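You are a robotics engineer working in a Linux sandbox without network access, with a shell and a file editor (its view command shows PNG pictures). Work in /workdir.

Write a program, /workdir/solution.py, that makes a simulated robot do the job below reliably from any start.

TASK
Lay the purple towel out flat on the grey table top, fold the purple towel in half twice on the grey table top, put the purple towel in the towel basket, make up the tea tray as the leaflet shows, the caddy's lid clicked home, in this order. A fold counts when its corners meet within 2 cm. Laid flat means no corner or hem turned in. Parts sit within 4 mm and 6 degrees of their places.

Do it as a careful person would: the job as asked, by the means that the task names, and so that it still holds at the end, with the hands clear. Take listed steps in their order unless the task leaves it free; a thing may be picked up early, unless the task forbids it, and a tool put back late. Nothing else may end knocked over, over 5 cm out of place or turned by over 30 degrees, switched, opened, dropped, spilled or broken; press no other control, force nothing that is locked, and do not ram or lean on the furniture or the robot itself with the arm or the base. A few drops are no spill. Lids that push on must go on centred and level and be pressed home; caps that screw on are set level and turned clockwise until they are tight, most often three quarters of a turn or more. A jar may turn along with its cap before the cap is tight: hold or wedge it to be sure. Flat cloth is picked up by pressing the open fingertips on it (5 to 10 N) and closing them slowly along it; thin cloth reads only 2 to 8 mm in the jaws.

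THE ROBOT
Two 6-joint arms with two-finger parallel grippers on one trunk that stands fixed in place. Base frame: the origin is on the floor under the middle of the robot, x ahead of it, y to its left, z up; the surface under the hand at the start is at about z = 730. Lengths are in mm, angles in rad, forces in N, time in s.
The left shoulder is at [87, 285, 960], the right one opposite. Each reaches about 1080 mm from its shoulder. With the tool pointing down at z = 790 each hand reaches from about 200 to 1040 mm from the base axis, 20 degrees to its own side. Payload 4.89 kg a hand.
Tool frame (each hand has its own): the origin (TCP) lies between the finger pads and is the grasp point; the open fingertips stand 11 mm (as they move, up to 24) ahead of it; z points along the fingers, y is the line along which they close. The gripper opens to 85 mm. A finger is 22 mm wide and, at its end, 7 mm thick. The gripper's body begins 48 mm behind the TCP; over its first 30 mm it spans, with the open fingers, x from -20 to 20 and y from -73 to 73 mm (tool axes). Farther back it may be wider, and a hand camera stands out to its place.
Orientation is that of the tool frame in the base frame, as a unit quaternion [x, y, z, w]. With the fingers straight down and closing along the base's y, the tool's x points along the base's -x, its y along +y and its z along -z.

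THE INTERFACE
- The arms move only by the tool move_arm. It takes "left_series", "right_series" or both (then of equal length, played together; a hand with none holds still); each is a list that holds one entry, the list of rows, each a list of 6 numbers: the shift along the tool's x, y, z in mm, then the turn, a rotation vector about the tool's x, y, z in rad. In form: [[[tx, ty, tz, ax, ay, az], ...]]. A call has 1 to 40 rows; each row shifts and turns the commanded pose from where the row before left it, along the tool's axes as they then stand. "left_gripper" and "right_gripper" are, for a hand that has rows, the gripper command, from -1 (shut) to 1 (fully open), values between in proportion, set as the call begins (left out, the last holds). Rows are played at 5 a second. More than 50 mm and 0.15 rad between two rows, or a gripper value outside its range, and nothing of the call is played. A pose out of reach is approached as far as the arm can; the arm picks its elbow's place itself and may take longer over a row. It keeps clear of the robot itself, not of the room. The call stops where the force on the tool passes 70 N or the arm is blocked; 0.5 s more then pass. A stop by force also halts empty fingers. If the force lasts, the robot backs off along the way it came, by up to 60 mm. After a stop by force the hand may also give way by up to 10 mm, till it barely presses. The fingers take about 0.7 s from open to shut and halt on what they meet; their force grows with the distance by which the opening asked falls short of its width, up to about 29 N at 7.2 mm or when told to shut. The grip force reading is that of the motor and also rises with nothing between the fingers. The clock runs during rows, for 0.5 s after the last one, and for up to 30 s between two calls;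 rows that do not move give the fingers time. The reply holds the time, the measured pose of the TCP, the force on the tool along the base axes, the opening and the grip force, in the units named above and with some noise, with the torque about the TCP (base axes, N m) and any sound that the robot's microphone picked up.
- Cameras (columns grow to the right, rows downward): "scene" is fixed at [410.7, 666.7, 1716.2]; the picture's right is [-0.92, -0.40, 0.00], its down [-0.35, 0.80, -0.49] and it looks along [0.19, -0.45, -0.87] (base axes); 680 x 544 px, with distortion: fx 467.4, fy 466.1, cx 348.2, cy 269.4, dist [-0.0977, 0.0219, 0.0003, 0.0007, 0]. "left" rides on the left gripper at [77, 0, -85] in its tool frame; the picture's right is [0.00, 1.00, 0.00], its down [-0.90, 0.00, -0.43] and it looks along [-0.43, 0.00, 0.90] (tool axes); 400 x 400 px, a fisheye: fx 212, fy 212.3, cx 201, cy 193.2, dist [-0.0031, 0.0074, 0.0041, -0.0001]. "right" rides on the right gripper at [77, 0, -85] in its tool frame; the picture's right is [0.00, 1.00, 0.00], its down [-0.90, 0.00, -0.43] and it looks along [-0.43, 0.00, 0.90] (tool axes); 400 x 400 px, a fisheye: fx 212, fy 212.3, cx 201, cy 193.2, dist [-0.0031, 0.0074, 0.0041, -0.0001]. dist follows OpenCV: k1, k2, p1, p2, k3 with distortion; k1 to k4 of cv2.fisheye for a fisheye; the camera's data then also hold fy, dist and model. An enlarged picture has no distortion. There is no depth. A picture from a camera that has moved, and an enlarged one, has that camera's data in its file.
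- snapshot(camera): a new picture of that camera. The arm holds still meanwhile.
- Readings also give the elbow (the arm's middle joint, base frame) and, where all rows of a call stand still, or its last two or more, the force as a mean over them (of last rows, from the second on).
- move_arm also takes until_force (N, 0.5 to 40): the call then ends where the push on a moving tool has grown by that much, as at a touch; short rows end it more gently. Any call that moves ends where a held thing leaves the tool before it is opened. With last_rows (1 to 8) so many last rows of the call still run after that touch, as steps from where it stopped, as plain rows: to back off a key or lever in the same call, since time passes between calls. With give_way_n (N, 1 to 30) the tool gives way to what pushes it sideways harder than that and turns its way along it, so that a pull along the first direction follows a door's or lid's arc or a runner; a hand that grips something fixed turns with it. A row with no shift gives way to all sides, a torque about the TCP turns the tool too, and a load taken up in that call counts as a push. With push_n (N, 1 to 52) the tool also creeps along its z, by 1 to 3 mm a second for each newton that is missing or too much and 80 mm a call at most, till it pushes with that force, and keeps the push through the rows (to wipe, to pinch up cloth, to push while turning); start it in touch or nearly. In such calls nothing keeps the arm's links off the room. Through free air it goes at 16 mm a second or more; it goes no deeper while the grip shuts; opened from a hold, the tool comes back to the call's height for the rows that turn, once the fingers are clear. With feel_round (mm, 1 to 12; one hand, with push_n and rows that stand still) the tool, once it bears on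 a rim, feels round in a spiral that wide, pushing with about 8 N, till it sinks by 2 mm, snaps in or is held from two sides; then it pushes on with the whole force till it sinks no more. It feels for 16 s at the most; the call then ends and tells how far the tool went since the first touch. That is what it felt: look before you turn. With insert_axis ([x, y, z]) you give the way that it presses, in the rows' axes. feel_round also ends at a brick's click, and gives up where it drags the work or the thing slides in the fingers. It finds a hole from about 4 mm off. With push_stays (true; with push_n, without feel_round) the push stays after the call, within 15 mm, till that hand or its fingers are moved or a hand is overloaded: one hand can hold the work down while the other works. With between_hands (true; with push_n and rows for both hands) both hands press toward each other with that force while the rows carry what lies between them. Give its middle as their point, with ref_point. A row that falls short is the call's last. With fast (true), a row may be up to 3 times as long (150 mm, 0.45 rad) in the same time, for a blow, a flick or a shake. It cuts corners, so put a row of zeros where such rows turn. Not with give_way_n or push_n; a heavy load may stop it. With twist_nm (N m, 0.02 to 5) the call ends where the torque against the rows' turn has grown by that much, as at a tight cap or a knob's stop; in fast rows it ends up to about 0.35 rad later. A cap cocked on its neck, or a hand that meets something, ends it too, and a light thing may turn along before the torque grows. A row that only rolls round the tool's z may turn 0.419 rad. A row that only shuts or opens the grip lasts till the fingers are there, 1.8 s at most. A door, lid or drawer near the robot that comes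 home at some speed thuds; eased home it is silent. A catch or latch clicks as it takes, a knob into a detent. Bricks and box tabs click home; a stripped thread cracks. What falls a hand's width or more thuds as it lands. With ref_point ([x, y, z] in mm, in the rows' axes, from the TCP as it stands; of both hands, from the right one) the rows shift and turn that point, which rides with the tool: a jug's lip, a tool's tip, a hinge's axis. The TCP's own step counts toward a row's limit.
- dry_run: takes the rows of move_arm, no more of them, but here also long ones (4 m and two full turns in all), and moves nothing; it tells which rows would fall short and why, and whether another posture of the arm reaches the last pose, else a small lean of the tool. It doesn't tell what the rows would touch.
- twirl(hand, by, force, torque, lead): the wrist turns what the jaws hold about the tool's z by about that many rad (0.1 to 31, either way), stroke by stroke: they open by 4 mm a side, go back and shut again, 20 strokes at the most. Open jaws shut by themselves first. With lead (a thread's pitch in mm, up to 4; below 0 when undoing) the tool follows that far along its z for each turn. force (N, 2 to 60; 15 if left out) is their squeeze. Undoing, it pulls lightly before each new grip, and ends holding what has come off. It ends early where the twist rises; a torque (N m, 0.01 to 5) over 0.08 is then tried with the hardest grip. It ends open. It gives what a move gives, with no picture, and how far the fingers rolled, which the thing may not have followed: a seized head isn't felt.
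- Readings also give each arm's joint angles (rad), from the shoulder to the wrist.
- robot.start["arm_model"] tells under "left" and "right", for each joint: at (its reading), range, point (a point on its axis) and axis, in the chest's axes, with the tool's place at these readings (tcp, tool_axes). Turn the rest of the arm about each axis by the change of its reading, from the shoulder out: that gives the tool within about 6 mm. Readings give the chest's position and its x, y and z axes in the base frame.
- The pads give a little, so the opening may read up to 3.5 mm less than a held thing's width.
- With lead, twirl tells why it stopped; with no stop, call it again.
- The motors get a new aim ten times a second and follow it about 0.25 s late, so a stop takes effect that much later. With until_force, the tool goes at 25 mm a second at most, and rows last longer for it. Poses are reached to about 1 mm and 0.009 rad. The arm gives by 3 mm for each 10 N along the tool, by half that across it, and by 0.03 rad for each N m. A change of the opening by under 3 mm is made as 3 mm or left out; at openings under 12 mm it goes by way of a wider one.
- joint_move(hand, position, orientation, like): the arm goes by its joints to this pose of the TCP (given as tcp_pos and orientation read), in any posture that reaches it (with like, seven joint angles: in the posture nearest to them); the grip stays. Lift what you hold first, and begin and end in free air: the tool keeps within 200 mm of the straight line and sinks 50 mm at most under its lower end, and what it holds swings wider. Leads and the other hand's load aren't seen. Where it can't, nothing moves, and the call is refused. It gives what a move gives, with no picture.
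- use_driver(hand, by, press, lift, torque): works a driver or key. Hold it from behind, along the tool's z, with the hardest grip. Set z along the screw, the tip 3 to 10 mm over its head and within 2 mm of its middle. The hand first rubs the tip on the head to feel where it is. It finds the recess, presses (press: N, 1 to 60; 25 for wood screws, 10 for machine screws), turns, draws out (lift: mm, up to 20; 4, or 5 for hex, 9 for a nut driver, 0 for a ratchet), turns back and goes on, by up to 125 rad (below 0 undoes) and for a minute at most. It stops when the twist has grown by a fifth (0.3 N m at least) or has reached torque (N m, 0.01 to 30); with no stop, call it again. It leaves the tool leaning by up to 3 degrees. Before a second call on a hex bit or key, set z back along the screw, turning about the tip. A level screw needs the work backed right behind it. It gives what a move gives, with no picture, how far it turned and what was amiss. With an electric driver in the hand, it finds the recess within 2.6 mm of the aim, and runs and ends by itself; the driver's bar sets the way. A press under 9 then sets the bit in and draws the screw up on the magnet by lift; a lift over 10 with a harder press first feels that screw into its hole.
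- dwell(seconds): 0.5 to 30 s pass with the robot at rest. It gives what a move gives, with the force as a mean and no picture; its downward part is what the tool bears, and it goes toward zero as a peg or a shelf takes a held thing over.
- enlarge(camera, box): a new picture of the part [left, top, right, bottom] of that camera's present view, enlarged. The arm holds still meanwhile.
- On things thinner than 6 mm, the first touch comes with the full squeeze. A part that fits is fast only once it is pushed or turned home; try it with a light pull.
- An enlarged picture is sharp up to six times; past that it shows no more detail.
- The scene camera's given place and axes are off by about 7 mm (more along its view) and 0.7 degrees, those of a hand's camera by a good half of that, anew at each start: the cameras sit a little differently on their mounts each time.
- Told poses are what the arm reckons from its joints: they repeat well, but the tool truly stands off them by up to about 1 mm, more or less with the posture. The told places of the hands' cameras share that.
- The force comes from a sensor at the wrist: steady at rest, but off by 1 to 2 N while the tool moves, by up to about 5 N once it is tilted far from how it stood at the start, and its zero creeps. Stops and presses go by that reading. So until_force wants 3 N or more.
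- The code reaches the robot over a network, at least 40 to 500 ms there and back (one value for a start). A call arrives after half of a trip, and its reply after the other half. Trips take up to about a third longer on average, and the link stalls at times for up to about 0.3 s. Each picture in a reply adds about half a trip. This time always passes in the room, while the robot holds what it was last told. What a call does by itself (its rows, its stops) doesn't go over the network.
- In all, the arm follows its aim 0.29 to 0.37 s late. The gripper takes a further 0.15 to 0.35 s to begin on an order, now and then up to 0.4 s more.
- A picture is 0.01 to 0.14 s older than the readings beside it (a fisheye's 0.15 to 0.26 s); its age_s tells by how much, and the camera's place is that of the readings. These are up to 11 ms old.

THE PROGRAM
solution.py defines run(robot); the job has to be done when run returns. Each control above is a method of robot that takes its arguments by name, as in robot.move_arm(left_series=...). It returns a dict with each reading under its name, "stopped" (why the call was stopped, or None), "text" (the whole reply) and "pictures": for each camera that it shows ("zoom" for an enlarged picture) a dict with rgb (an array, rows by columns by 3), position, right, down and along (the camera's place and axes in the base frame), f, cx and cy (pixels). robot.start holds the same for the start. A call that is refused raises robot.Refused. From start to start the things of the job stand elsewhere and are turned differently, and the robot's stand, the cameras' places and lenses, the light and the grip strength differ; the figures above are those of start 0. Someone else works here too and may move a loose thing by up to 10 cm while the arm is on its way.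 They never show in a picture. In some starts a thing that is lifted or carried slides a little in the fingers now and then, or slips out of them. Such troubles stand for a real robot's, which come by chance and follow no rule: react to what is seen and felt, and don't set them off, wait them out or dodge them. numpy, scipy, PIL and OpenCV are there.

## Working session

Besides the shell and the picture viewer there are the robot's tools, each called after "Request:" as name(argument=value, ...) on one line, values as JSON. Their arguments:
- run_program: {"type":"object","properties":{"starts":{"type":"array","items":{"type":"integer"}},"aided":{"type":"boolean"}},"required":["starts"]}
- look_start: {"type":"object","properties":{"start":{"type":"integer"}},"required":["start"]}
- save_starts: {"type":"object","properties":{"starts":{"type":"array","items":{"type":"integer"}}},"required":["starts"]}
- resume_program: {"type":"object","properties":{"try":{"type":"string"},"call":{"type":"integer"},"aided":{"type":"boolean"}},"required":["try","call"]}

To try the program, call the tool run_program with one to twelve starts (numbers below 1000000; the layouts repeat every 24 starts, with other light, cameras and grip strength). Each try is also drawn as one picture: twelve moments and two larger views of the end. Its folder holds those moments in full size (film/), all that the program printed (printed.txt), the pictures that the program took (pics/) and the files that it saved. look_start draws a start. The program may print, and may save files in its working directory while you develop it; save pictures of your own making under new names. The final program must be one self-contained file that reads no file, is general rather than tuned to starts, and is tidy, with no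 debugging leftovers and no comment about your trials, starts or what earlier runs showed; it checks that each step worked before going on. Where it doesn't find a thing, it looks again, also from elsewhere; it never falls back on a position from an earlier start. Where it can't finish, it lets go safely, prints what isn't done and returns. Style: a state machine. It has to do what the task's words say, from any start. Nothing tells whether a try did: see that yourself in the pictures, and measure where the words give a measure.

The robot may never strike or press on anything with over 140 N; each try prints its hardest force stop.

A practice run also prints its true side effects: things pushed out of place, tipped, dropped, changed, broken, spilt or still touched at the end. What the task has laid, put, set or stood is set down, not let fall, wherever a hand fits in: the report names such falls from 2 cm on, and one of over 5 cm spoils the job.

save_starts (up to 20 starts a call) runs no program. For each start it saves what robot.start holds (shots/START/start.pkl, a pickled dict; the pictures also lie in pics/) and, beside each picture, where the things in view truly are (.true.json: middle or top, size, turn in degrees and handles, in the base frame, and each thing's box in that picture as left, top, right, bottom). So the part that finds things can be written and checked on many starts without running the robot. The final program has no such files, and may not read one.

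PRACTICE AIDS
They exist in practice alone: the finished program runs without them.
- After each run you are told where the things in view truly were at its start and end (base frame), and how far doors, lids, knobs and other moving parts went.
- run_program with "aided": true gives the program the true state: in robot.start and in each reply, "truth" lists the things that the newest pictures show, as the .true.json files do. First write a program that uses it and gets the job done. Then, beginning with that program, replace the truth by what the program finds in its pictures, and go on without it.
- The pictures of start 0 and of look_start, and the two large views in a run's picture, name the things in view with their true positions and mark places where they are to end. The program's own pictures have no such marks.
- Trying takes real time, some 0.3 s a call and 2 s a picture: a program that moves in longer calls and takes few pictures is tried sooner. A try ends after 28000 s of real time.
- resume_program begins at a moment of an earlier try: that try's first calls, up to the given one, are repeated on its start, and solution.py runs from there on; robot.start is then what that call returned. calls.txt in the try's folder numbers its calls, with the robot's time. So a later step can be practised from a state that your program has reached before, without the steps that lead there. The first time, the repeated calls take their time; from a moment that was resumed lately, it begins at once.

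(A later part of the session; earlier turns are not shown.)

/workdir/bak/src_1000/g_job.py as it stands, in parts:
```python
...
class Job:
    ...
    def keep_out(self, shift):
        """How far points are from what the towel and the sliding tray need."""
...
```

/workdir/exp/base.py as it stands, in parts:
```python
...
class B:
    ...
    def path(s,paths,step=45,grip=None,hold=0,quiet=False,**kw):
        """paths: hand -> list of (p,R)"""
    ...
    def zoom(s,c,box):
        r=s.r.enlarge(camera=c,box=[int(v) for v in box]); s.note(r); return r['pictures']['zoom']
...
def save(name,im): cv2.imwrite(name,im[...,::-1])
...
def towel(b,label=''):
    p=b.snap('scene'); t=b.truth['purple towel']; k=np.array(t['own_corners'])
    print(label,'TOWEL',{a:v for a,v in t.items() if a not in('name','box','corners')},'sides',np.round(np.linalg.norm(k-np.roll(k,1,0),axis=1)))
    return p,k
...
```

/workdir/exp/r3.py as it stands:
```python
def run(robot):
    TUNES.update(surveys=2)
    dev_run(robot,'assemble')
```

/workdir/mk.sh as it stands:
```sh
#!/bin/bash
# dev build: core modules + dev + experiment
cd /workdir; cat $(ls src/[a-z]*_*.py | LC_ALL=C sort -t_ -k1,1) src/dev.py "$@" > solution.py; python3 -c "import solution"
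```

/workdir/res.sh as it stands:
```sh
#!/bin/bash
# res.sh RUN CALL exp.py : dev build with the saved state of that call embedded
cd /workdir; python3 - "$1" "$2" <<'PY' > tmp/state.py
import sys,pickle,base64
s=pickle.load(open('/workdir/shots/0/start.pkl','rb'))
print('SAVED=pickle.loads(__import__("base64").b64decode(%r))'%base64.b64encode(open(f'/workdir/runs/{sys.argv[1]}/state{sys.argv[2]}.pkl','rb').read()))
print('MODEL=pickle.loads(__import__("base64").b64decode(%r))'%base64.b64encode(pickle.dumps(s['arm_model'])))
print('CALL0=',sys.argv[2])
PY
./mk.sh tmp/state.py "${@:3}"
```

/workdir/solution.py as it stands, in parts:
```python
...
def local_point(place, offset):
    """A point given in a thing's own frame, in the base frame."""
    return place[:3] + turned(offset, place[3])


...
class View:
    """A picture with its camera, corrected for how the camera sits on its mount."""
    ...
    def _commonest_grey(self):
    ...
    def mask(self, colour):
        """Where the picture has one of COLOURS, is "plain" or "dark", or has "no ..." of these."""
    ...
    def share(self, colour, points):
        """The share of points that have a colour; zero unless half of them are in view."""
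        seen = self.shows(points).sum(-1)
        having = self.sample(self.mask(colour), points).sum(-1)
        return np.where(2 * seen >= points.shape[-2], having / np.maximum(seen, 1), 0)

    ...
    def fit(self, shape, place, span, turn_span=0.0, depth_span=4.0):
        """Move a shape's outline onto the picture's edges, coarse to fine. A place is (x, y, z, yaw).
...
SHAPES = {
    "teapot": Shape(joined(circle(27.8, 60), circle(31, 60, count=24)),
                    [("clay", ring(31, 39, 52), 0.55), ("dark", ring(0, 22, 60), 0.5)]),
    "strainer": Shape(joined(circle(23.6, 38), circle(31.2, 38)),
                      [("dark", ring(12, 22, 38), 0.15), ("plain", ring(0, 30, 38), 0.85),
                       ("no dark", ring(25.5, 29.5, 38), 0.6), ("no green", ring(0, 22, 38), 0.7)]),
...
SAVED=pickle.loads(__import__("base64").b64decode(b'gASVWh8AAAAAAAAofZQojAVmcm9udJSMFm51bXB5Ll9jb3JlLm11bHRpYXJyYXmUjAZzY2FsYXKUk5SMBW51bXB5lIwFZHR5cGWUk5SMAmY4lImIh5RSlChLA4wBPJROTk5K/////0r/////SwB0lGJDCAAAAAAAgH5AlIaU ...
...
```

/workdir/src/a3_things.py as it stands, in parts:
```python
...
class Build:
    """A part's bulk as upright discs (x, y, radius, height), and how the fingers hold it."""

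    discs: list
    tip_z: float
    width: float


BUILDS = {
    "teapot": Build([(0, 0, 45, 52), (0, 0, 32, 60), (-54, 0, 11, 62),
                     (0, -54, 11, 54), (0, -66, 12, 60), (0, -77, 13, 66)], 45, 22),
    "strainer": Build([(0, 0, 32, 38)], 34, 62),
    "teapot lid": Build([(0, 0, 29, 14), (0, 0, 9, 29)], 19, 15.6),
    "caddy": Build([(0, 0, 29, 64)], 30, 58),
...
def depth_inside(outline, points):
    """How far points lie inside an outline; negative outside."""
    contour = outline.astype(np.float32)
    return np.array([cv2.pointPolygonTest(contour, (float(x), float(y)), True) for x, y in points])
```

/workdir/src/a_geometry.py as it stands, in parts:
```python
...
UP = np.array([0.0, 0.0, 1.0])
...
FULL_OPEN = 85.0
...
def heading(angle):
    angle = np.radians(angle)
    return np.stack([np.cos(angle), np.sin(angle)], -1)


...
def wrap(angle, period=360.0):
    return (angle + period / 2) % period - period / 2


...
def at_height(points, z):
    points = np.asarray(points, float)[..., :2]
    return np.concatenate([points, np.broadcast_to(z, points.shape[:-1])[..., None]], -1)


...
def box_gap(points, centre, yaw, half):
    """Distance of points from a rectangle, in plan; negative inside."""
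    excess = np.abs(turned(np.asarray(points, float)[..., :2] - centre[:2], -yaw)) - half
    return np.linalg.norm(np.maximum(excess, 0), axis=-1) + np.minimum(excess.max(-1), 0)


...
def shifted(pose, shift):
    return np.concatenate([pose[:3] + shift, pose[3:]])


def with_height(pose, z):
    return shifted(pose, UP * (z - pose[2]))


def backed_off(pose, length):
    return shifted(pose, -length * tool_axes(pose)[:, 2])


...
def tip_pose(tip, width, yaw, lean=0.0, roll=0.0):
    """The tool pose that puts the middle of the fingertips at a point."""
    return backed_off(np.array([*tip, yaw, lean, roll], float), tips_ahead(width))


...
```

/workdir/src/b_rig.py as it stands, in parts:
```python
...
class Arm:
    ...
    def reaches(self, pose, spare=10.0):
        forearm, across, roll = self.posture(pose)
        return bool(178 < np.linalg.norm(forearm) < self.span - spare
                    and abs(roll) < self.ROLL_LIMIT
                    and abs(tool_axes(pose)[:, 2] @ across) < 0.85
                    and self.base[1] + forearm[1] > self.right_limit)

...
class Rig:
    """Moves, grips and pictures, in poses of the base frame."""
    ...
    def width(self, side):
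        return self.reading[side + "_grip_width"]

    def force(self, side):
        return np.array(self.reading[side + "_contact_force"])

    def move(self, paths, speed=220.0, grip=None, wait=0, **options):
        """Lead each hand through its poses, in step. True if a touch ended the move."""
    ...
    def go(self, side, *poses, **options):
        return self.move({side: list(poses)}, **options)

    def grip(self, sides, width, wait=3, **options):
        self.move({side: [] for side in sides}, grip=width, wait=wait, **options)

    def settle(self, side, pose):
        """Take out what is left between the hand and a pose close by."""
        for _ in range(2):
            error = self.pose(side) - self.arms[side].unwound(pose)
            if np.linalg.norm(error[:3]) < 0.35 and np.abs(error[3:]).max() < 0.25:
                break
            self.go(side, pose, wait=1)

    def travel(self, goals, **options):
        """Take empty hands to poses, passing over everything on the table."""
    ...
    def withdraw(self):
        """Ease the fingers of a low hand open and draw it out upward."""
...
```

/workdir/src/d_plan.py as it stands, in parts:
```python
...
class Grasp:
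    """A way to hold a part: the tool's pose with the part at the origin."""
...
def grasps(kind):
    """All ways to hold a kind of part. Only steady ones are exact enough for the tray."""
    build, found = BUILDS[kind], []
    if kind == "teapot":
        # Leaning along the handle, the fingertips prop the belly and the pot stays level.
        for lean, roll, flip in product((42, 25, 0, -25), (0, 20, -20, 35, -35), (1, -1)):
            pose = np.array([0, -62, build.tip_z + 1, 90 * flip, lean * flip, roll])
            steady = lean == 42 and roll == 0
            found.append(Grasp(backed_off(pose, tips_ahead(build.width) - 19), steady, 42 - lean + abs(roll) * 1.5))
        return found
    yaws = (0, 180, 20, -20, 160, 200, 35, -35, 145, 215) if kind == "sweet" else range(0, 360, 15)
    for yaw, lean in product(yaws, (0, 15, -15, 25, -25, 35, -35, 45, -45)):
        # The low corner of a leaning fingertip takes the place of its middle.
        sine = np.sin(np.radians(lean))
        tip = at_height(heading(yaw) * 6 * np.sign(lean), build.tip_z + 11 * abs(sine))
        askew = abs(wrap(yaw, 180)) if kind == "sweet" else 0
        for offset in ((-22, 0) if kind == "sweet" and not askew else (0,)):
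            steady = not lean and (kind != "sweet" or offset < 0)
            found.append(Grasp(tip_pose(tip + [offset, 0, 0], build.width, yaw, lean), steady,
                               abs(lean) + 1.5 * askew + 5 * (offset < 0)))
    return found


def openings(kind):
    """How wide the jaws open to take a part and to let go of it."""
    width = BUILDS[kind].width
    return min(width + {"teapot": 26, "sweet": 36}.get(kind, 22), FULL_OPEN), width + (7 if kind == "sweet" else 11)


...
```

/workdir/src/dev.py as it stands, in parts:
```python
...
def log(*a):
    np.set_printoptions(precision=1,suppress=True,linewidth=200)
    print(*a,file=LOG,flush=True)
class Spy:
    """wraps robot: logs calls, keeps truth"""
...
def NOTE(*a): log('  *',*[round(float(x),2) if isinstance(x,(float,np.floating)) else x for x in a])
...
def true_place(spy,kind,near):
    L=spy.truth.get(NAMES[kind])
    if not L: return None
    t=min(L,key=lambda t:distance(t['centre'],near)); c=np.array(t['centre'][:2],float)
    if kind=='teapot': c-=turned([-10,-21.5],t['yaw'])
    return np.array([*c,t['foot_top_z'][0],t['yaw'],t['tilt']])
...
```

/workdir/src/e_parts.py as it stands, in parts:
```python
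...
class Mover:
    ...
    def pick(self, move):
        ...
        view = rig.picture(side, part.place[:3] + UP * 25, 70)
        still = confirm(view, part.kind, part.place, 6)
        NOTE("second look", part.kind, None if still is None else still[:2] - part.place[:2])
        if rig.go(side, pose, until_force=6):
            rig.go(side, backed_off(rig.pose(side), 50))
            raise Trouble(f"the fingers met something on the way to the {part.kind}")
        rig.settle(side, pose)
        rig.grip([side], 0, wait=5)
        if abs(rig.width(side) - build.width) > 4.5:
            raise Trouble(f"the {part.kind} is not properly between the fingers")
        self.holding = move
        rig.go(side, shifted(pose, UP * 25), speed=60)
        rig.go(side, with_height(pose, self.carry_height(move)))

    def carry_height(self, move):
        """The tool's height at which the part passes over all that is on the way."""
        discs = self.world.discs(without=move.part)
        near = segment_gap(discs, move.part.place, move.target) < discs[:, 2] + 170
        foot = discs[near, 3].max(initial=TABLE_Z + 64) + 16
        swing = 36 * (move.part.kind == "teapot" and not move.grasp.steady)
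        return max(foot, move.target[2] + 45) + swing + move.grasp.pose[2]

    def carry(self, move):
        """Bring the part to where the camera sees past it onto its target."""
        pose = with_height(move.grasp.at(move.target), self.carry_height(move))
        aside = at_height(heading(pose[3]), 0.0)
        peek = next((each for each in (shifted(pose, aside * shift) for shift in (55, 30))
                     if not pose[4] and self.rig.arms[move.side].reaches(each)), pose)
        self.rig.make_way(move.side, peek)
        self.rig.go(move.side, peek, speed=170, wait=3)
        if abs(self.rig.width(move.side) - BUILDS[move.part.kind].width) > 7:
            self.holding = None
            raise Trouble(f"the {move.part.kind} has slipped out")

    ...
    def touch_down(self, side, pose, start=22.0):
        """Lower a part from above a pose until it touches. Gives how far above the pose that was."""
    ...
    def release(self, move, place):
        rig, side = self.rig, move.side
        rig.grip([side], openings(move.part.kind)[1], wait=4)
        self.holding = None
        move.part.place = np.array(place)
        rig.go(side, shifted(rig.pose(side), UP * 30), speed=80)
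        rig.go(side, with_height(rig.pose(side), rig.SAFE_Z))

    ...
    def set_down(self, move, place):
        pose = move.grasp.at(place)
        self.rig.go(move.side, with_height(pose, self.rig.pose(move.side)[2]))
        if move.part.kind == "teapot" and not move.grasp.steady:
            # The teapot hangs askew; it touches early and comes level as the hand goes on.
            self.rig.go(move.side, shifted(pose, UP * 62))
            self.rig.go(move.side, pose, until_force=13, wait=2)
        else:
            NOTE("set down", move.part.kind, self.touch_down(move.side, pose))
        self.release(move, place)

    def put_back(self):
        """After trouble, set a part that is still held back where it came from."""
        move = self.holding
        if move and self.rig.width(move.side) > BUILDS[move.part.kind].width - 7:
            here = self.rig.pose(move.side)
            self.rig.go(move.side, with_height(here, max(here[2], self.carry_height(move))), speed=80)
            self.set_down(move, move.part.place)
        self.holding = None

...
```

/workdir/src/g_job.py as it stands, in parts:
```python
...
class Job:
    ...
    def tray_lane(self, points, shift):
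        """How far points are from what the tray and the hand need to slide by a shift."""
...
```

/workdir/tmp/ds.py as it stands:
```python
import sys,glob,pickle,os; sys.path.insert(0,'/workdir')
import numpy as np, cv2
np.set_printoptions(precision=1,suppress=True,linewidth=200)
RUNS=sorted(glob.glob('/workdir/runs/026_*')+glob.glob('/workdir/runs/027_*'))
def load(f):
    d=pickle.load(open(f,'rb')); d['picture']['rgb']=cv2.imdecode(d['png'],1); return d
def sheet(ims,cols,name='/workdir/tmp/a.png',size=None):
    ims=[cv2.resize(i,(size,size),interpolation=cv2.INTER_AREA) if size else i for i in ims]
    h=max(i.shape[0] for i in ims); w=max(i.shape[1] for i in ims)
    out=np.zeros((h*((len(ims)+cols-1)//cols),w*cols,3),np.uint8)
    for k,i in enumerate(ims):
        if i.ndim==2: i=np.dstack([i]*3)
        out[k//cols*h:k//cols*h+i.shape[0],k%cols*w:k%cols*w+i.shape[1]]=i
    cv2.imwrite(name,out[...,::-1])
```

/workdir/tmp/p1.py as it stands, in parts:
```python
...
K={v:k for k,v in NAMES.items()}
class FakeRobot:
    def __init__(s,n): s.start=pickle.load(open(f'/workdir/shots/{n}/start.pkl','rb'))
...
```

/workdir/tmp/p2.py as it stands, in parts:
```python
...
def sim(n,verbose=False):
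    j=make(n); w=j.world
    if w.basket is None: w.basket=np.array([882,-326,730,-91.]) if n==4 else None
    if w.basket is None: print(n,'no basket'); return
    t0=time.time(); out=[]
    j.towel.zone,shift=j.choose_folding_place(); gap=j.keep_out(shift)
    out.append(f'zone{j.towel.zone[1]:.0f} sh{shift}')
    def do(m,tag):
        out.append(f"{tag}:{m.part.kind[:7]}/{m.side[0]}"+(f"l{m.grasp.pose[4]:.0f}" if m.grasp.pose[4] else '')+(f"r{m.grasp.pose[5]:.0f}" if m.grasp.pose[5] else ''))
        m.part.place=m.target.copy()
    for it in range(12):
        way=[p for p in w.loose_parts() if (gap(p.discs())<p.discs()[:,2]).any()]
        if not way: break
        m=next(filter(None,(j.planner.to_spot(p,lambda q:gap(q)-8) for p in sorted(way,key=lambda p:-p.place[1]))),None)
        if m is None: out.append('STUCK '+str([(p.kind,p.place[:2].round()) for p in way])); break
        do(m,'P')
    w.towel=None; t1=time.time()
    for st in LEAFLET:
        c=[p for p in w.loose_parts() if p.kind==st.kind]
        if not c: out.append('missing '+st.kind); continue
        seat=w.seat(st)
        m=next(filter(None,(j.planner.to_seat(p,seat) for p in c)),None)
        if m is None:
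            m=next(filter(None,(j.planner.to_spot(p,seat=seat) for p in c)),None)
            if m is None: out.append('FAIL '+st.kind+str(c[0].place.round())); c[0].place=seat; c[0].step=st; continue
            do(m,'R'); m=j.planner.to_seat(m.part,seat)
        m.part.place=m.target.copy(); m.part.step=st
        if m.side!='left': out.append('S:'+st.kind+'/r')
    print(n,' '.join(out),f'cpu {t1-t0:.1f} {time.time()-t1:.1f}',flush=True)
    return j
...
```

```bash
cd /workdir && sed -i 's/^class FakeRobot:/class FakeRobot:\n    Refused=RuntimeError/' tmp/p1.py && python3 - <<'EOF'
s=open('/workdir/tmp/p2.py').read()
s=s.replace("gap=j.keep_out(shift)","gap=lambda points:np.min([box_gap(points,j.towel.zone,0,np.full(2,158))-48,-depth_inside(w.towel,points[:,:2])-35,j.tray_lane(points,shift)],0)")
open('/workdir/tmp/p2.py','w').write(s)
EOF
cd tmp; python3 p2.py $(seq 0 23) 2>&1 | cut -c1-230 | tail -26; cd ..; cat exp/e13.py; ls runs/018_start0/pics runs/019_start0/pics | tr '\n' ' ' | sed 's/[0-9a-z_]*.json//g' | cut -c1-1200
```

```text
0 zone185 sh40.0 P:straine/l P:teapot /l P:cup/l P:sweet/l R:outer l/r cpu 2.2 0.8
1 zone25 sh0.0 P:cup/l P:straine/l P:teapot /ll15 P:cup/r P:sweet/ll15 P:caddy/l R:teapot/l R:inner l/r R:outer l/r cpu 3.4 1.5
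2 zone-110 sh0.0 P:cup/l P:cup/l P:caddy/l R:teapot/l S:inner lid/r S:outer lid/r S:sweet/r cpu 2.1 0.6
3 zone50 sh0.0 P:straine/l P:cup/l P:cup/ll15 P:caddy/l P:sweet/ll35 R:teapot/l R:inner l/rl15 cpu 2.1 0.8
4 zone-5 sh0.0 P:cup/l P:cup/ll15 P:sweet/ll45 P:caddy/l P:inner l/l R:teapot/ll25 R:teapot /ll15 R:outer l/r cpu 2.5 1.2
5 zone180 sh120.0 P:straine/l P:cup/l P:caddy/l P:cup/r R:teapot/l R:teapot /ll15 R:inner l/rl15 R:outer l/r S:cup/r R:sweet/rl25 cpu 2.1 1.7
6 zone5 sh0.0 P:teapot /l P:straine/l P:cup/ll15 P:inner l/r P:sweet/ll15 R:outer l/r cpu 3.5 0.8
7 zone-35 sh0.0 P:cup/ll-15 P:teapot /ll15 P:cup/ll45 P:sweet/ll35 R:caddy/r R:inner l/r R:outer l/r cpu 1.6 1.6
8 zone-45 sh0.0 P:cup/rl15 P:caddy/l P:inner l/l R:teapot/l R:teapot /ll15 R:outer l/r R:cup/rl15 R:sweet/ll45 cpu 2.3 1.5
9 zone80 sh0.0 P:straine/l P:cup/l P:cup/ll15 P:caddy/l R:sweet/ll25 cpu 2.2 0.6
10 zone30 sh0.0 P:cup/l P:teapot /ll15 P:caddy/l P:cup/ll25 R:outer l/r R:sweet/rl45 cpu 1.7 0.9
11 zone60 sh0.0 P:straine/l P:cup/l P:inner l/r P:sweet/l R:teapot /ll15 R:outer l/r R:cup/rl15 cpu 1.8 1.2
12 zone-65 sh0.0 P:straine/l P:cup/l P:cup/rl25 P:sweet/ll15 P:caddy/l S:inner lid/r S:outer lid/r R:cup/ll15 cpu 2.6 0.6
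13 zone45 sh70.0 P:straine/l P:cup/l P:cup/ll15 P:sweet/ll15 S:inner lid/r S:outer lid/r cpu 1.5 0.4
14 zone40 sh60.0 P:cup/l P:straine/l P:sweet/ll15 P:cup/ll15 P:caddy/r R:outer l/r cpu 2.2 0.8
15 zone-40 sh0.0 P:cup/l P:straine/l P:caddy/r P:sweet/l P:inner l/l R:teapot /ll15 S:outer lid/r cpu 3.0 0.6
16 zone60 sh0.0 P:straine/l P:cup/l P:cup/ll15 P:inner l/r P:sweet/ll25 R:teapot/ll-25r-20 FAIL teapot lid[1065.  277.  730.  -20.] R:caddy/r R:outer l/r cpu 1.9 1.4
17 zone125 sh0.0 P:teapot /l P:cup/l P:sweet/l P:inner l/l R:straine/rl15 cpu 1.9 0.6
18 zone-5 sh0.0 P:straine/l P:cup/l P:sweet/l P:outer l/l S:caddy/r S:inner lid/r S:cup/r cpu 1.9 0.4
19 zone55 sh0.0 P:cup/l P:cup/rl15 P:sweet/l P:inner l/r P:caddy/l R:teapot /ll15 R:outer l/r cpu 2.2 1.2
20 zone25 sh0.0 P:sweet/l P:caddy/r P:cup/ll15 R:teapot/l R:teapot /ll15 R:outer l/r R:cup/ll15 cpu 1.4 1.2
21 zone70 sh0.0 P:teapot /l P:cup/l P:caddy/l P:sweet/l R:teapot/ll-25 R:straine/ll15 R:outer l/r R:cup/rl15 cpu 2.4 1.4
22 zone95 sh0.0 P:cup/ll35 P:teapot /l P:cup/ll25 P:sweet/ll15 P:inner l/l P:caddy/r R:teapot/ll25 R:straine/ll15 cpu 2.3 0.7
23 zone125 sh0.0 P:straine/l P:sweet/l P:cup/ll15 P:inner l/l R:teapot/ll-25r20 R:cup/ll25 cpu 2.1 0.8
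def run(robot):
    b=B(robot); h='left'
    def axis():
        t=tr(b,'clay teapot'); return np.array(t['centre'][:2])+R2(t['yaw'])@[10,21.5],t['yaw']
    ax=np.array([832.9,525.3]); yaw=-153
    b.go(h,[*ax,900],tool(-63),grip=45,quiet=True,hold=2)
    for r,dz,lean in ((60,19,0),(60,23,0),(60,29,0),(68,19,0),(62,19,25),(62,19,45),(62,19,-25)):
        ax,yaw=axis(); hd=R2(yaw)@[0,-1]
        R=tool(yaw+90,lean)
        C=np.array([*(ax+hd*r),775+(r-60)*.42]); P=C+R[:,2]*(dz-ahead(20))
        print('=====',r,dz,lean)
        b.go(h,P+[0,0,70],R,quiet=True,grip=45); b.go(h,P,step=20,hold=1,quiet=True)
        b.go(h,grip=0,hold=4,quiet=True)
        b.path({h:[(P+[0,0,50],None),(P+[0,-40,50],None),(P+[0,0,50],None)]},hold=2); tr(b,'clay teapot')
        b.go(h,P+[0,0,0],step=12,quiet=True)
        b.go(h,grip=45,hold=2,quiet=True); b.go(h,P+[0,0,70],quiet=True)
    axis()
runs/018_start0/pics:  000_left.png  000_right.png  000_scene.png  014_left.png  018_right.png  019_zoom.png  023_right.png  024_zoom.png  025_left.png  029_left.png  031_left.png  034_left.png  036_left.png  runs/019_start0/pics:  000_left.png  000_right.png  000_scene.png  006_left.png  008_left.png  011_left.png  017_left.png  023_left.png  025_left.png  027_left.png  034_left.png  043_left.png  045_left.png  048_left.png  054_left.png 
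```

```bash
cd /workdir && ls runs/017_start0/pics/*zoom.png | wc -l; python3 - <<'EOF'
from PIL import Image
import glob
fs=sorted(glob.glob('runs/017_start0/pics/*zoom.png'))[-12:]+sorted(glob.glob('runs/018_start0/pics/*zoom.png'))
print(fs)
W=Image.new('RGB',(5*280,3*280))
for i,f in enumerate(fs[:15]): W.paste(Image.open(f).resize((280,280)),(i%5*280,i//5*280))
W.save('tmp/a.png')
EOF
```

```text
13
['runs/017_start0/pics/008_zoom.png', 'runs/017_start0/pics/011_zoom.png', 'runs/017_start0/pics/015_zoom.png', 'runs/017_start0/pics/018_zoom.png', 'runs/017_start0/pics/029_zoom.png', 'runs/017_start0/pics/032_zoom.png', 'runs/017_start0/pics/036_zoom.png', 'runs/017_start0/pics/039_zoom.png', 'runs/017_start0/pics/044_zoom.png', 'runs/017_start0/pics/048_zoom.png', 'runs/017_start0/pics/051_zoom.png', 'runs/017_start0/pics/055_zoom.png', 'runs/018_start0/pics/019_zoom.png', 'runs/018_start0/pics/024_zoom.png']
```

View /workdir/tmp/a.png

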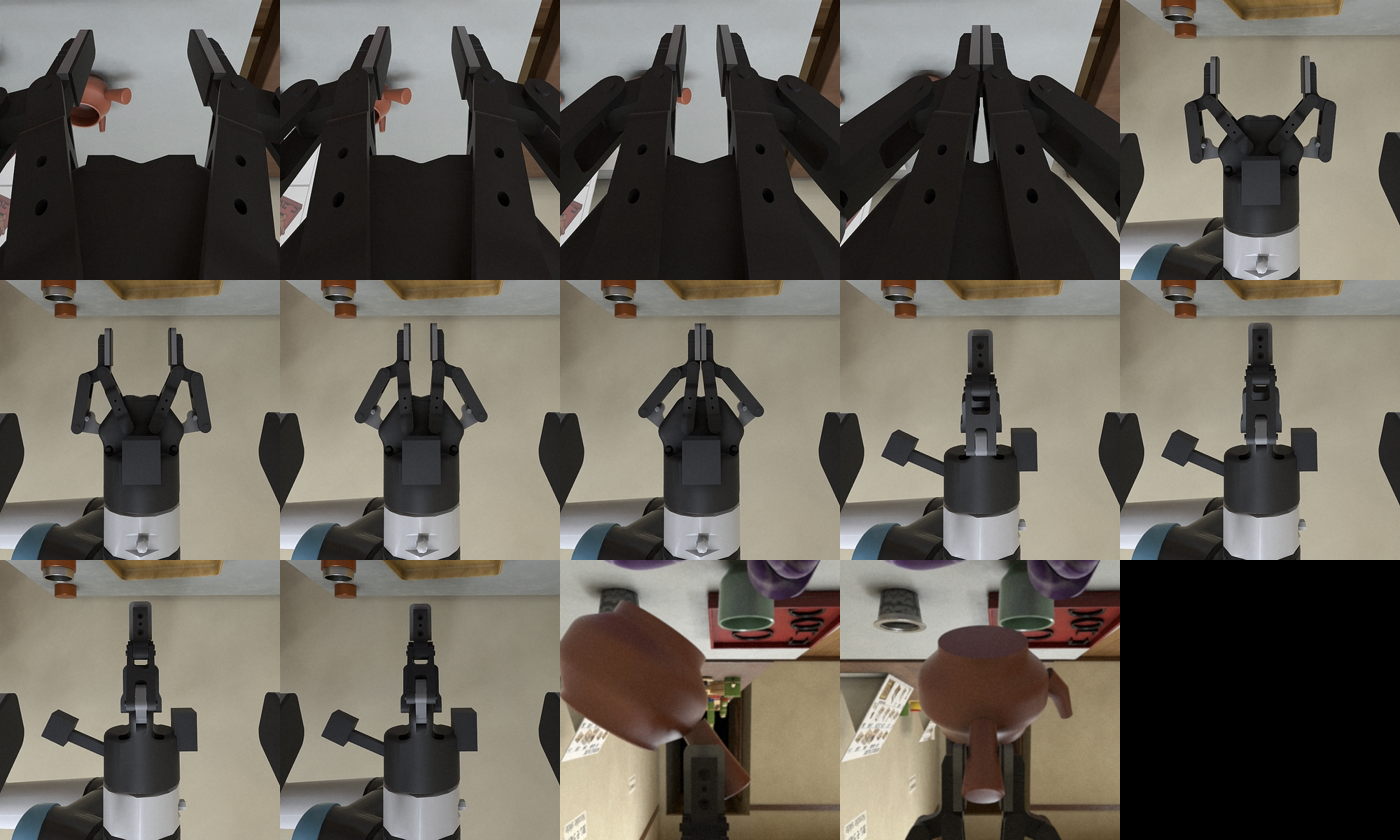

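```bash
cd /workdir && python3 - <<'EOF'
from PIL import Image
import json
im=Image.open('runs/018_start0/pics/019_zoom.png'); print(im.size, json.load(open('runs/018_start0/pics/019_zoom.json')))
im.rotate(180).rotate(-30,resample=Image.BICUBIC,expand=True).save('tmp/a.png')
EOF
grep -n "TRUE" runs/018_start0/printed.txt | head -5; sed -n 1,12p runs/018_start0/printed.txt | cut -c1-200
```

```text
(400, 400) {'position': [649.7, -129.7, 889.4], 'right': [-1.0, 0.0044, -0.0007], 'down': [-0.0012, -0.0993, 0.9951], 'along': [0.0043, 0.9951, 0.0993], 'f': 546.2, 'cx': 199.8, 'cy': 290.8, 'age_s': 0.242}
5:   TRUE clay teapot [825.0, 565.0, 853.0] yaw -152.0 tilt 32 [791.0, 915.0]
6:   TRUE clay teapot [641.0, 121.0, 874.0] yaw 0.0 tilt 33 [811.0, 937.0]
7:   TRUE clay teapot [530.0, 514.0, 852.0] yaw -87.0 tilt 33 [790.0, 915.0]
9:   TRUE clay teapot [545.0, 515.0, 777.0] yaw -87.0 tilt 4 [739.0, 814.0]
11:   TRUE clay teapot [547.0, 515.0, 770.0] yaw -87.0 tilt 0 [738.0, 803.0]
[7.3 2.7s] left aim [803.9 525.3 800. ] at [803.4, 525.8, 812.3] F [0.1, 0.2, 0.5] w 0.0 gf 19.1 stop stopped in row 7 (left hand): the force on the tool changed by as much as was asked; the commanded
[16.2 2.9s] left aim [805.7 578.8 785.5] at [805.8, 578.5, 785.4] F [0.1, 0.6, 0.6] w 21.3 gf 28.7 stop None []
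[18.2 3.0s] left aim [805.7 578.8 900. ] at [805.6, 578.7, 899.9] F [0.1, 0.2, -2.1] w 21.3 gf 29.0 stop None []
   moment [0.0, 0.04, -0.01]
   TRUE clay teapot [825.0, 565.0, 853.0] yaw -152.0 tilt 32 [791.0, 915.0]
   TRUE clay teapot [641.0, 121.0, 874.0] yaw 0.0 tilt 33 [811.0, 937.0]
   TRUE clay teapot [530.0, 514.0, 852.0] yaw -87.0 tilt 33 [790.0, 915.0]
[39.9 3.1s] left aim [509.5 503.6 802.5] at [509.1, 502.8, 804.4] F [-1.4, 0.2, 3.3] w 21.3 gf 28.7 stop None []
   TRUE clay teapot [545.0, 515.0, 777.0] yaw -87.0 tilt 4 [739.0, 814.0]
[41.9 3.4s] left aim [509.5 503.6 785.5] at [509.4, 502.8, 794.8] F [0.3, 0.2, -1.9] w 21.3 gf 28.5 stop stopped in row 5 (left hand): the force on the tool changed by as much as was asked; the comman
   TRUE clay teapot [547.0, 515.0, 770.0] yaw -87.0 tilt 0 [738.0, 803.0]
[44.2 2.1s] left aim [509.4 502.8 794.8] at [509.4, 502.8, 794.7] F [0.1, -0.1, 0.0] w 44.7 gf 0.1 stop None []
```

View /workdir/tmp/a.png

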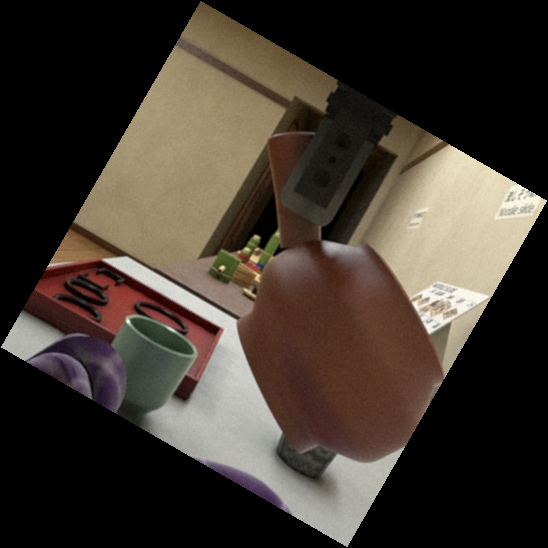

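```bash
cd /workdir && cat > exp/w1.py <<'EOF'
def run(robot):
    spy=Spy(robot); rig=Rig(spy); h='left'
    def pot(label):
        spy.enlarge(camera='scene',box=[0,0,680,544]); t=true_place(spy,'teapot',[830,525]); log('POT',label,t); return t
    p=pot('start')
    for az,phi,d in ((0,30,16),(0,20,16),(0,38,16),(0,30,10),(0,30,22),(90,30,16),(-90,30,16),(200,30,16)):
        log('=====',az,phi,d)
        s,c=np.sin(np.radians(phi)),np.cos(np.radians(phi))
        yaw=wrap(az-90,180); sign=heading(yaw+90)@heading(az)
        pose=tip_pose(at_height(p[:2]+heading(az)*(29.4+d*s),790-d*c),4,yaw,0,phi*sign)
        if not rig.arms[h].reaches(pose): log('out'); continue
        try:
            rig.travel({h:backed_off(pose,60)},grip=24)
            if rig.go(h,pose,until_force=6): log('touch')
            rig.settle(h,pose); rig.grip([h],0,wait=5); log('width',rig.width(h),rig.force(h)); pot('gripped')
            rig.go(h,shifted(pose,UP*40),speed=60); rig.go(h,shifted(pose,(0,-40,40)),shifted(pose,UP*40),wait=2); pot('lifted')
            rig.go(h,shifted(pose,UP*12)); rig.go(h,shifted(pose,-UP*8),speed=14,until_force=4); log('early',rig.pose(h)[2]-pose[2])
            rig.grip([h],22,wait=4); rig.go(h,backed_off(rig.pose(h),50)); p=pot('released')
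        except Trouble as e: log('TROUBLE',e); rig.withdraw(); p=pot('trouble')
EOF
./mk.sh exp/w1.py
```

```text
(no output)
```

Request:
run_program(starts=[0], aided=true)

```text
start 0: the program ran to its end; ended at 141 s after 97 calls; force stops 0; side effects: none; picture: runs/037_start0/film.png
truly, at the start (base frame, mm): purple towel middle [640.0, 118.0, 750.0], its own corners [[547.0, 155.0, 733.0], [594.0, 54.0, 733.0], [617.0, -7.0, 737.0], [751.0, 234.0, 737.0]], 33% lying open; grey table top top [808.0, 120.0, 730.0], turned -90.0 degrees; chaki basket top [744.0, -138.0, 734.0], turned -80.0 degrees; lacquer tea tray middle [549.0, 460.0, 740.0], turned -88.0 degrees; clay teapot middle [832.0, 549.0, 762.0], turned -153.0 degrees; tea strainer middle [750.0, 355.0, 749.0], turned 81.0 degrees; clay teapot lid middle [857.0, 325.0, 744.0], turned 142.0 degrees; copper caddy middle [562.0, -104.0, 762.0], turned 134.0 degrees; inner caddy lid middle [529.0, -214.0, 739.0], turned -130.0 degrees; celadon cup middle [875.0, 202.0, 758.0], turned 117.0 degrees; celadon cup middle [608.0, 270.0, 758.0], turned -65.0 degrees; wrapped sweet middle [497.0, 12.0, 738.0], turned -25.0 degrees; outer caddy lid middle [499.0, -420.0, 745.0], turned -76.0 degrees; towel basket middle [744.0, -138.0, 744.0], turned -80.0 degrees
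truly, at the end (base frame, mm): purple towel middle [640.0, 118.0, 750.0], its own corners [[547.0, 155.0, 733.0], [594.0, 54.0, 733.0], [617.0, -7.0, 737.0], [751.0, 234.0, 737.0]], 33% lying open; grey table top top [808.0, 120.0, 730.0], turned -90.0 degrees; chaki basket top [744.0, -138.0, 734.0], turned -80.0 degrees; lacquer tea tray middle [549.0, 460.0, 740.0], turned -88.0 degrees; clay teapot middle [858.0, 549.0, 762.0], turned -154.0 degrees; tea strainer middle [750.0, 355.0, 749.0], turned 81.0 degrees; clay teapot lid middle [857.0, 325.0, 744.0], turned 142.0 degrees; copper caddy middle [562.0, -104.0, 762.0], turned 134.0 degrees; inner caddy lid middle [529.0, -214.0, 739.0], turned -130.0 degrees; celadon cup middle [875.0, 202.0, 758.0], turned 117.0 degrees; celadon cup middle [608.0, 270.0, 758.0], turned -65.0 degrees; wrapped sweet middle [497.0, 12.0, 738.0], turned -25.0 degrees; outer caddy lid middle [499.0, -420.0, 745.0], turned -76.0 degrees; towel basket middle [744.0, -138.0, 744.0], turned -80.0 degrees; leaflet middle [1037.0, 217.0, 863.0], turned -90.0 degrees
```

```bash
cd /workdir && grep -v "^   #" runs/037_start0/log.txt | cut -c1-160
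```

```text
POT start [ 832.9  525.3  730.  -153.     0. ]
===== 0 30 16
width 5.7 [-0.5  0.1  2.2]
POT gripped [ 835.3  525.3  729.  -152.     1. ]
POT lifted [ 836.3  526.3  766.  -152.     3. ]
early 1.3583993101029819
POT released [ 837.9  525.3  730.  -153.     0. ]
===== 0 20 16
width 5.7 [0.  0.5 0.7]
POT gripped [ 836.9  525.3  724.  -153.     7. ]
POT lifted [ 837.9  525.3  764.  -153.     7. ]
early -0.6235717042087572
POT released [ 833.7  525.3  730.  -151.     0. ]
===== 0 38 16
width 7.2 [-0.8  0.7  3.7]
POT gripped [ 837.7  525.3  728.  -151.     2. ]
POT lifted [ 841.7  526.3  752.  -151.    11. ]
early 8.074715046506867
POT released [ 847.4  524.3  730.  -154.     0. ]
===== 0 30 10
width 5.7 [-0.2  0.3  1. ]
POT gripped [ 850.4  524.3  729.  -154.     1. ]
POT lifted [ 851.4  524.3  766.  -154.     2. ]
early 1.262246887396259
POT released [ 852.4  524.3  730.  -154.     0. ]
===== 0 30 22
width 5.7 [-0.3  0.   3.3]
POT gripped [ 855.4  524.3  729.  -154.     1. ]
POT lifted [ 856.4  525.3  765.  -154.     3. ]
early 1.8545517328095684
POT released [ 857.4  524.3  730.  -154.     0. ]
===== 90 30 16
width 5.7 [0.6 1.  2.7]
POT gripped [ 858.4  528.3  730.  -154.     1. ]
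POT lifted [ 859.4  529.3  766.  -154.     2. ]
early 2.0583993101029137
POT released [ 859.   529.3  730.  -155.     0. ]
===== -90 30 16
width 5.7 [0.3 1.3 2.2]
POT gripped [ 858.4  528.3  728.  -154.     1. ]
POT lifted [ 858.4  527.3  765.  -154.     3. ]
early 1.0583993101029137
POT released [ 858.4  525.3  730.  -154.     0. ]
===== 200 30 16
out
```

```bash
cd /workdir && python3 - <<'EOF'
p='src/d_plan.py'
s=open(p).read()
a=s.index('        # Leaning along the handle'); b=s.index('    yaws = (0, 180, 20')
s=s[:a]+'''        # It is wider than the jaws: they pinch its sloping shoulder, clear of handle and spout.
        for direction, flip in product((-135, *range(-50, 150, 15)), (1, -1)):
            tip = at_height(heading(direction) * 34, build.tip_z)
            found.append(Grasp(tip_pose(tip, build.width, direction - 90 * flip, 0, 28 * flip), True))
        return found
'''+s[b:]
s=s.replace('''    return min(width + {"teapot": 26, "sweet": 36}.get(kind, 22), FULL_OPEN), width + (7 if kind == "sweet" else 11)''',
'''    taking, leaving = {"teapot": (20, 14), "sweet": (36, 7)}.get(kind, (22, 11))
    return min(width + taking, FULL_OPEN), width + leaving''')
open(p,'w').write(s)
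p='src/a3_things.py'
s=open(p).read()
s=s.replace("(0, -77, 13, 66)], 45, 22),","(0, -77, 13, 66)], 46, 5.7),")
s=s.replace('''    tip_z: float
    width: float
''','''    tip_z: float
    width: float

    def fills(self, opening):
        return abs(opening - self.width) < min(5.0, 0.6 * self.width)
''')
open(p,'w').write(s)
p='src/e_parts.py'
s=open(p).read()
s=s.replace("        if abs(rig.width(side) - build.width) > 4.5:","        if not build.fills(rig.width(side)):")
s=s.replace('''        swing = 36 * (move.part.kind == "teapot" and not move.grasp.steady)
        return max(foot, move.target[2] + 45) + swing + move.grasp.pose[2]''','''        return max(foot, move.target[2] + 45) + move.grasp.pose[2]''')
s=s.replace("        if abs(self.rig.width(move.side) - BUILDS[move.part.kind].width) > 7:","        if not BUILDS[move.part.kind].fills(self.rig.width(move.side)):")
a=s.index('        if move.part.kind == "teapot" and not move.grasp.steady:'); b=s.index('        self.release(move, place)\n\n    def put_back')
s=s[:a]+'''        NOTE("set down", move.part.kind, self.touch_down(move.side, pose))
'''+s[b:]
s=s.replace('''        rig.go(side, shifted(rig.pose(side), UP * 30), speed=80)
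        rig.go(side, with_height(rig.pose(side), rig.SAFE_Z))''','''        pose = rig.pose(side)
        clear = backed_off(pose, 30) if move.part.kind == "teapot" else shifted(pose, UP * 30)
        rig.go(side, clear, speed=80)
        rig.go(side, with_height(clear, rig.SAFE_Z))''')
s=s.replace("        if move and self.rig.width(move.side) > BUILDS[move.part.kind].width - 7:","        if move and BUILDS[move.part.kind].fills(self.rig.width(move.side)):")
open(p,'w').write(s)
EOF
./res.sh 035_start49 261 exp/r3.py
```

```text
(no output)
```

Request:
resume_program(try="035_start49", call=261, aided=true)

```text
start 49: the program ran to its end; ended at 928 s after 177 calls; force stops 0; side effects: none; picture: runs/038_start49/film.png
truly, at the start (base frame, mm): purple towel middle [680.0, -80.0, 749.0], its own corners [[588.0, -34.0, 733.0], [633.0, -139.0, 733.0], [658.0, -202.0, 738.0], [801.0, 30.0, 738.0]], 34% lying open; grey table top top [858.0, -80.0, 730.0], turned -90.0 degrees; chaki basket top [764.0, -460.0, 734.0], turned -91.0 degrees; lacquer tea tray middle [635.0, 355.0, 740.0], turned -172.0 degrees; clay teapot middle [926.0, 285.0, 762.0], turned 130.0 degrees; tea strainer middle [738.0, 75.0, 749.0], turned -173.0 degrees; clay teapot lid middle [863.0, 0.0, 744.0], turned 35.0 degrees; copper caddy middle [607.0, -211.0, 762.0], turned 167.0 degrees; inner caddy lid middle [725.0, -278.0, 739.0], turned -132.0 degrees; celadon cup middle [649.0, 92.0, 758.0], turned -55.0 degrees; celadon cup middle [551.0, -82.0, 758.0], turned 67.0 degrees; wrapped sweet middle [816.0, -175.0, 738.0], turned -12.0 degrees; outer caddy lid middle [561.0, -444.0, 745.0], turned -115.0 degrees; towel basket middle [764.0, -460.0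, 744.0], turned -91.0 degrees
truly, at the end (base frame, mm): purple towel middle [748.0, -453.0, 749.0], its own corners [[677.0, -390.0, 737.0], [677.0, -385.0, 764.0], [681.0, -376.0, 749.0], [690.0, -376.0, 746.0]], 26% lying open; grey table top top [858.0, -80.0, 730.0], turned -90.0 degrees; chaki basket top [764.0, -460.0, 734.0], turned -91.0 degrees; lacquer tea tray middle [635.0, 355.0, 740.0], turned -172.0 degrees; clay teapot middle [690.0, 362.0, 770.0], turned -174.0 degrees; tea strainer middle [682.0, 339.0, 781.0], turned -126.0 degrees; clay teapot lid middle [683.0, 339.0, 807.0], turned 55.0 degrees; copper caddy middle [576.0, 304.0, 770.0], turned -75.0 degrees; inner caddy lid middle [587.0, -144.0, 739.0], turned -122.0 degrees; celadon cup middle [829.0, 396.0, 758.0], turned -30.0 degrees; celadon cup middle [546.0, -305.0, 758.0], turned 47.0 degrees; wrapped sweet middle [568.0, 516.0, 738.0], turned -13.0 degrees; outer caddy lid middle [561.0, -444.0, 745.0], turned -115.0 degrees
Trouble in 'assemble': the inner lid is not where it was.
Trouble in 'assemble': the inner lid is not where it was.
Trouble in 'assemble': the inner lid is not where it was.
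Giving up: too many tries at 'survey'.
Not done: inner lid, outer lid, cup, cup, sweet.
```

```bash
cd /workdir && grep -v "^   #\|second look" runs/038_start49/log.txt | cut -c1-170
```

```text
=== assemble call 264 real 5
  * seat teapot [900.6 278.9 730.  131.3] left [904.1 301.4 797.1  -8.7   0.   28. ] [ 682.2  339.1  738.  -171.8]
  * in hand teapot [-0.7 -0.2  3.8] 0.0 -5.1 0.27
  * socket large ring [ 1.  -0.1]
  * seated teapot 9.19
PART teapot true off [-0.3  0.1] z 738.0 yaw -2.0 tilt 0.0 tray err [1.2 0.1]
  * check teapot [-0.3 -0.5] -2.27
=== assemble call 286 real 78
  * seat strainer [808. 516. 730.  60.] left [808.  516.  781.4 375.    0.    0. ] [681.6 340.  762.   50. ]
  * in hand strainer [0.9 0.4 0.7] 0.0 -0.9 0.44
  * socket teapot [ 0.5 -0.6]
  * seated strainer 2.26
PART strainer true off [-0.6 -0.5] z 762.0 yaw 46.0 tilt 0.0 tray err [0.5 1.5]
  * check strainer [-0.3  0.9] 0.0
=== assemble call 310 real 132
  * seat teapot lid [688. 536. 730.  40.] left [688.  536.  772.6 385.    0.    0. ] [682.1 337.9 793.   20. ]
  * in hand teapot lid [0.5 0.3 0.9] 0.0 -1.08 0.37
  * socket strainer [0.4 1. ]
  * seated teapot lid -0.31
PART teapot lid true off [ 0.4 -0.5] z 793.0 yaw -133.0 tilt 0.0 tray err [0.4 0.5]
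  * check teapot lid [-0.2  0.2] 0.0
=== assemble call 334 real 192
  * seat caddy [908. 476. 730. 120.] left [908.  476.  778.4 375.    0.    0. ] [575.3 303.5 738.  110. ]
  * in hand caddy [ 0.9  0.6 -1.8] 0.0 2.5 0.53
  * socket large ring [0.3 0.8]
  * seated caddy 4.15
PART caddy true off [ 0.5 -0.2] z 738.0 yaw 97.0 tilt 0.0 tray err [3.7 1.9]
  * check caddy [ 5.4 -0.3] 0.0
  * NOT SEATED
=== assemble call 358 real 255
  * relay inner lid [ 725.7 -277.9  730.     0. ] right [ 725.7 -277.9  762.7    0.     0.     0. ] [ 588. -144.  730.   10.]
  * set down inner lid 0.82
=== assemble call 378 real 298
  * seat inner lid [ 588. -144.  730.   10.] left [ 588.  -144.   762.7  325.     0.     0. ] [569.8 304.7 796.   50. ]
  * TROUBLE assemble the inner lid is not where it was
=== recover call 381 real 305
=== survey call 383 real 308
  * leaflet 0.62 [973.4 -91.2 730.   -2. ]
  * trays [np.float32(0.41), np.float32(0.4)] baskets [np.float32(0.45), np.float32(0.41), np.float32(0.39), np.float32(0.36), np.float32(0.24)]
  * missing []
=== return_tray call 404 real 378
=== assemble call 406 real 404
  * seat inner lid [ 586.7 -143.8  730.     0. ] left [ 586.7 -143.8  762.7  330.     0.     0. ] [574.8 303.6 796.   30. ]
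  * TROUBLE assemble the inner lid is not where it was
=== recover call 408 real 412
=== survey call 410 real 417
  * leaflet 0.63 [973.4 -91.2 730.   -2. ]
  * trays [np.float32(0.43), np.float32(0.41)] baskets [np.float32(0.46), np.float32(0.43), np.float32(0.35), np.float32(0.35)]
  * missing []
=== return_tray call 431 real 495
=== assemble call 433 real 536
  * seat inner lid [ 586.7 -143.8  730.     0. ] left [ 586.7 -143.8  762.7  330.     0.     0. ] [575.2 303.5 796.   30. ]
  * TROUBLE assemble the inner lid is not where it was
=== recover call 435 real 545
real 554.2899367809296
```

```bash
cd /workdir && grep -B7 "seated teapot 9\|seated caddy" runs/038_start49/log.txt | cut -c1-150; ls runs/038_start49/pics | tr '\n' ' ' | sed 's/[0-9a-z_]*.json//g'; grep -i -A8 "copper caddy" runs/023_start0/printed.txt | cut -c1-150 | sed -n 1,30p
```

```text
   #276 enlarge {'camera': 'left', 'box': [61, 164, 251, 354]}
  * in hand teapot [-0.7 -0.2  3.8] 0.0 -5.1 0.27
   #277 enlarge {'camera': 'left', 'box': [51, 65, 175, 189]}
  * socket large ring [ 1.  -0.1]
   #278 607.6 l [666.5, 354.8, 876.2, 48.4, -0.1, 28.1] F[1.8, 0.3, -1.6] w4.8 g23.9 j53   
   #279 609.0 l [666.4, 355.0, 825.5, 48.4, -0.1, 28.1] F[1.2, -0.2, -0.2] w4.8 g23.8 j53   
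   #280 611.3 l [666.9, 355.5, 810.5, 48.1, -0.1, 28.2] F[1.8, -0.5, -1.4] w4.8 g24.2 j52 {'until_force': 4} stopped in row 8 (left hand): the force o
  * seated teapot 9.19
--
   #347 enlarge {'camera': 'left', 'box': [143, 61, 257, 175]}
  * socket large ring [0.3 0.8]
   #348 714.2 l [575.6, 304.4, 887.5, 4.7, -0.0, -0.2] F[0.1, -0.2, -2.1] w57.6 g25.4 j3   
   #349 715.9 l [576.0, 304.7, 809.6, 5.3, 0.0, 0.1] F[0.0, 0.3, -1.7] w57.2 g24.8 j3   
   #350 717.1 l [575.0, 303.8, 810.8, 5.3, -0.1, 0.1] F[0.2, 0.3, -1.8] w57.2 g24.5 j3   
   #351 718.3 l [576.2, 303.8, 810.4, 4.7, -0.1, 0.1] F[0.0, 0.1, -2.2] w57.2 g24.0 j3   
   #352 720.9 l [575.9, 303.9, 790.5, 4.7, 0.2, -0.0] F[-1.3, 0.5, -1.1] w57.2 g24.3 j3 {'until_force': 4} stopped in row 9 (left hand): the force on 
  * seated caddy 4.15
 303_zoom.png  304_left.png  305_right.png  308_zoom.png  310_zoom.png  318_zoom.png  319_zoom.png  328_zoom.png  329_zoom.png  331_zoom.png  333_zoom.png  341_zoom.png  342_zoom.png  353_zoom.png  354_zoom.png  356_zoom.png  358_zoom.png  366_zoom.png  367_zoom.png  378_zoom.png  379_zoom.png  381_zoom.png  383_zoom.png  391_zoom.png  392_zoom.png  403_zoom.png  404_zoom.png  406_zoom.png  408_zoom.png  416_zoom.png  428_zoom.png  432_zoom.png  434_zoom.png  436_zoom.png  438_zoom.png  441_zoom.png  443_zoom.png  446_zoom.png  448_zoom.png  450_zoom.png  452_zoom.png  454_zoom.png  457_zoom.png  461_zoom.png  463_zoom.png  465_zoom.png  467_zoom.png  470_zoom.png  472_zoom.png  474_zoom.png  476_zoom.png  478_zoom.png  480_zoom.png  483_zoom.png  485_zoom.png ===== copper caddy [562.0, -104.0, 762.0]
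[121.2 2.7s] left aim [ 562.  -104.   778.4] at [561.4, -104.0, 777.2] F [0.0, 0.0, 0.2] w 57.9 gf 29.2 stop - 
[123.2 3.1s] left aim [ 562. -104.  900.] at [561.8, -104.5, 898.5] F [0.3, 0.1, -1.4] w 57.9 gf 28.6 stop - 
   moment [-0.01, 0.03, -0.03]
[137.8 3.3s] left aim [593.7 395.8 796.4] at [593.3, 395.2, 796.9] F [0.8, 0.3, -1.0] w 57.9 gf 28.6 stop - 
   TRUE copper caddy [594.0, 396.0, 781.0] yaw -137.0 tilt 0 [749.0, 813.0]
[139.9 3.0s] left aim [593.7 395.8 778.4] at [593.4, 395.3, 785.7] F [0.5, 0.0, 0.0] w 57.9 gf 28.4 stop stopped in row 6 (left hand): the force on th
   TRUE copper caddy [594.0, 396.0, 770.0] yaw -137.0 tilt 0 [738.0, 802.0]
   TRUE copper caddy [594.0, 396.0, 770.0] yaw -137.0 tilt 0 [738.0, 802.0]
want [593.72695201 395.81667067]
===== inner caddy lid [529.0, -214.0, 739.0]
[154.4 2.6s] left aim [ 529.  -214.   760.8] at [529.9, -213.2, 761.3] F [0.5, -0.1, 0.0] w 12.9 gf 28.6 stop - 
[156.6 4.0s] left aim [ 529. -214.  900.] at [530.7, -213.9, 900.6] F [0.2, 0.3, -0.5] w 12.9 gf 28.6 stop - 
   moment [-0.05, 0.01, -0.01]
[171.5 2.6s] left aim [593.7 395.8 832.8] at [593.7, 395.4, 832.9] F [0.5, 0.0, -0.2] w 12.9 gf 29.5 stop - 
   TRUE inner caddy lid [593.0, 394.0, 810.0] yaw -60.0 tilt 0 [801.0, 819.0]
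[173.2 2.4s] left aim [593.7 395.8 814.8] at [594.0, 395.8, 827.8] F [1.0, 0.5, 0.2] w 12.9 gf 28.7 stop stopped in row 4 (left hand): the force on th
```

```bash
cd /workdir && python3 - <<'EOF'
import sys,json,pickle; sys.path.insert(0,'/workdir')
from solution import *
from PIL import Image
d='runs/038_start49/pics/'
def load(n,side):
    j=json.load(open(d+n+'.json')); j['rgb']=np.array(Image.open(d+n+'.png').convert('RGB')); return View(j,SAVED[1][side],SAVED[2][side])
v=load('485_zoom','left'); p=np.array([586.7,-143.8,730,0.])
print(v.position,SAVED[2],v._commonest_grey())
for c,pts,l in SHAPES['inner lid'].patches: print(c,v.share(c,local_point(p,pts)),l)
print(v.fit(SHAPES['inner lid'],p,5))
W=Image.new('RGB',(1200,400)); W.paste(Image.fromarray(v.rgb),(0,0))
for i,c in enumerate(('yellow','plain')): W.paste(Image.fromarray((v.mask(c)*255).astype('uint8')).convert('RGB'),(400+400*i,0))
W.save('tmp/a.png')
EOF
```

```text
[ 517.64966257 -108.18041796  969.53683895] {'left': array([5.11926794, 5.09143305, 5.04075909]), 'right': array([4.95673895, 4.90691948, 4.83034992])} [4.90106153 4.86047125 4.77640843]
yellow 1.0 0.6
plain 0.5157877604166666 0.7
(array([ 586.35      , -143.38333333,  730.        ,    0.        ]), np.float32(0.3734262), np.float64(-0.8040842915555307))
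```

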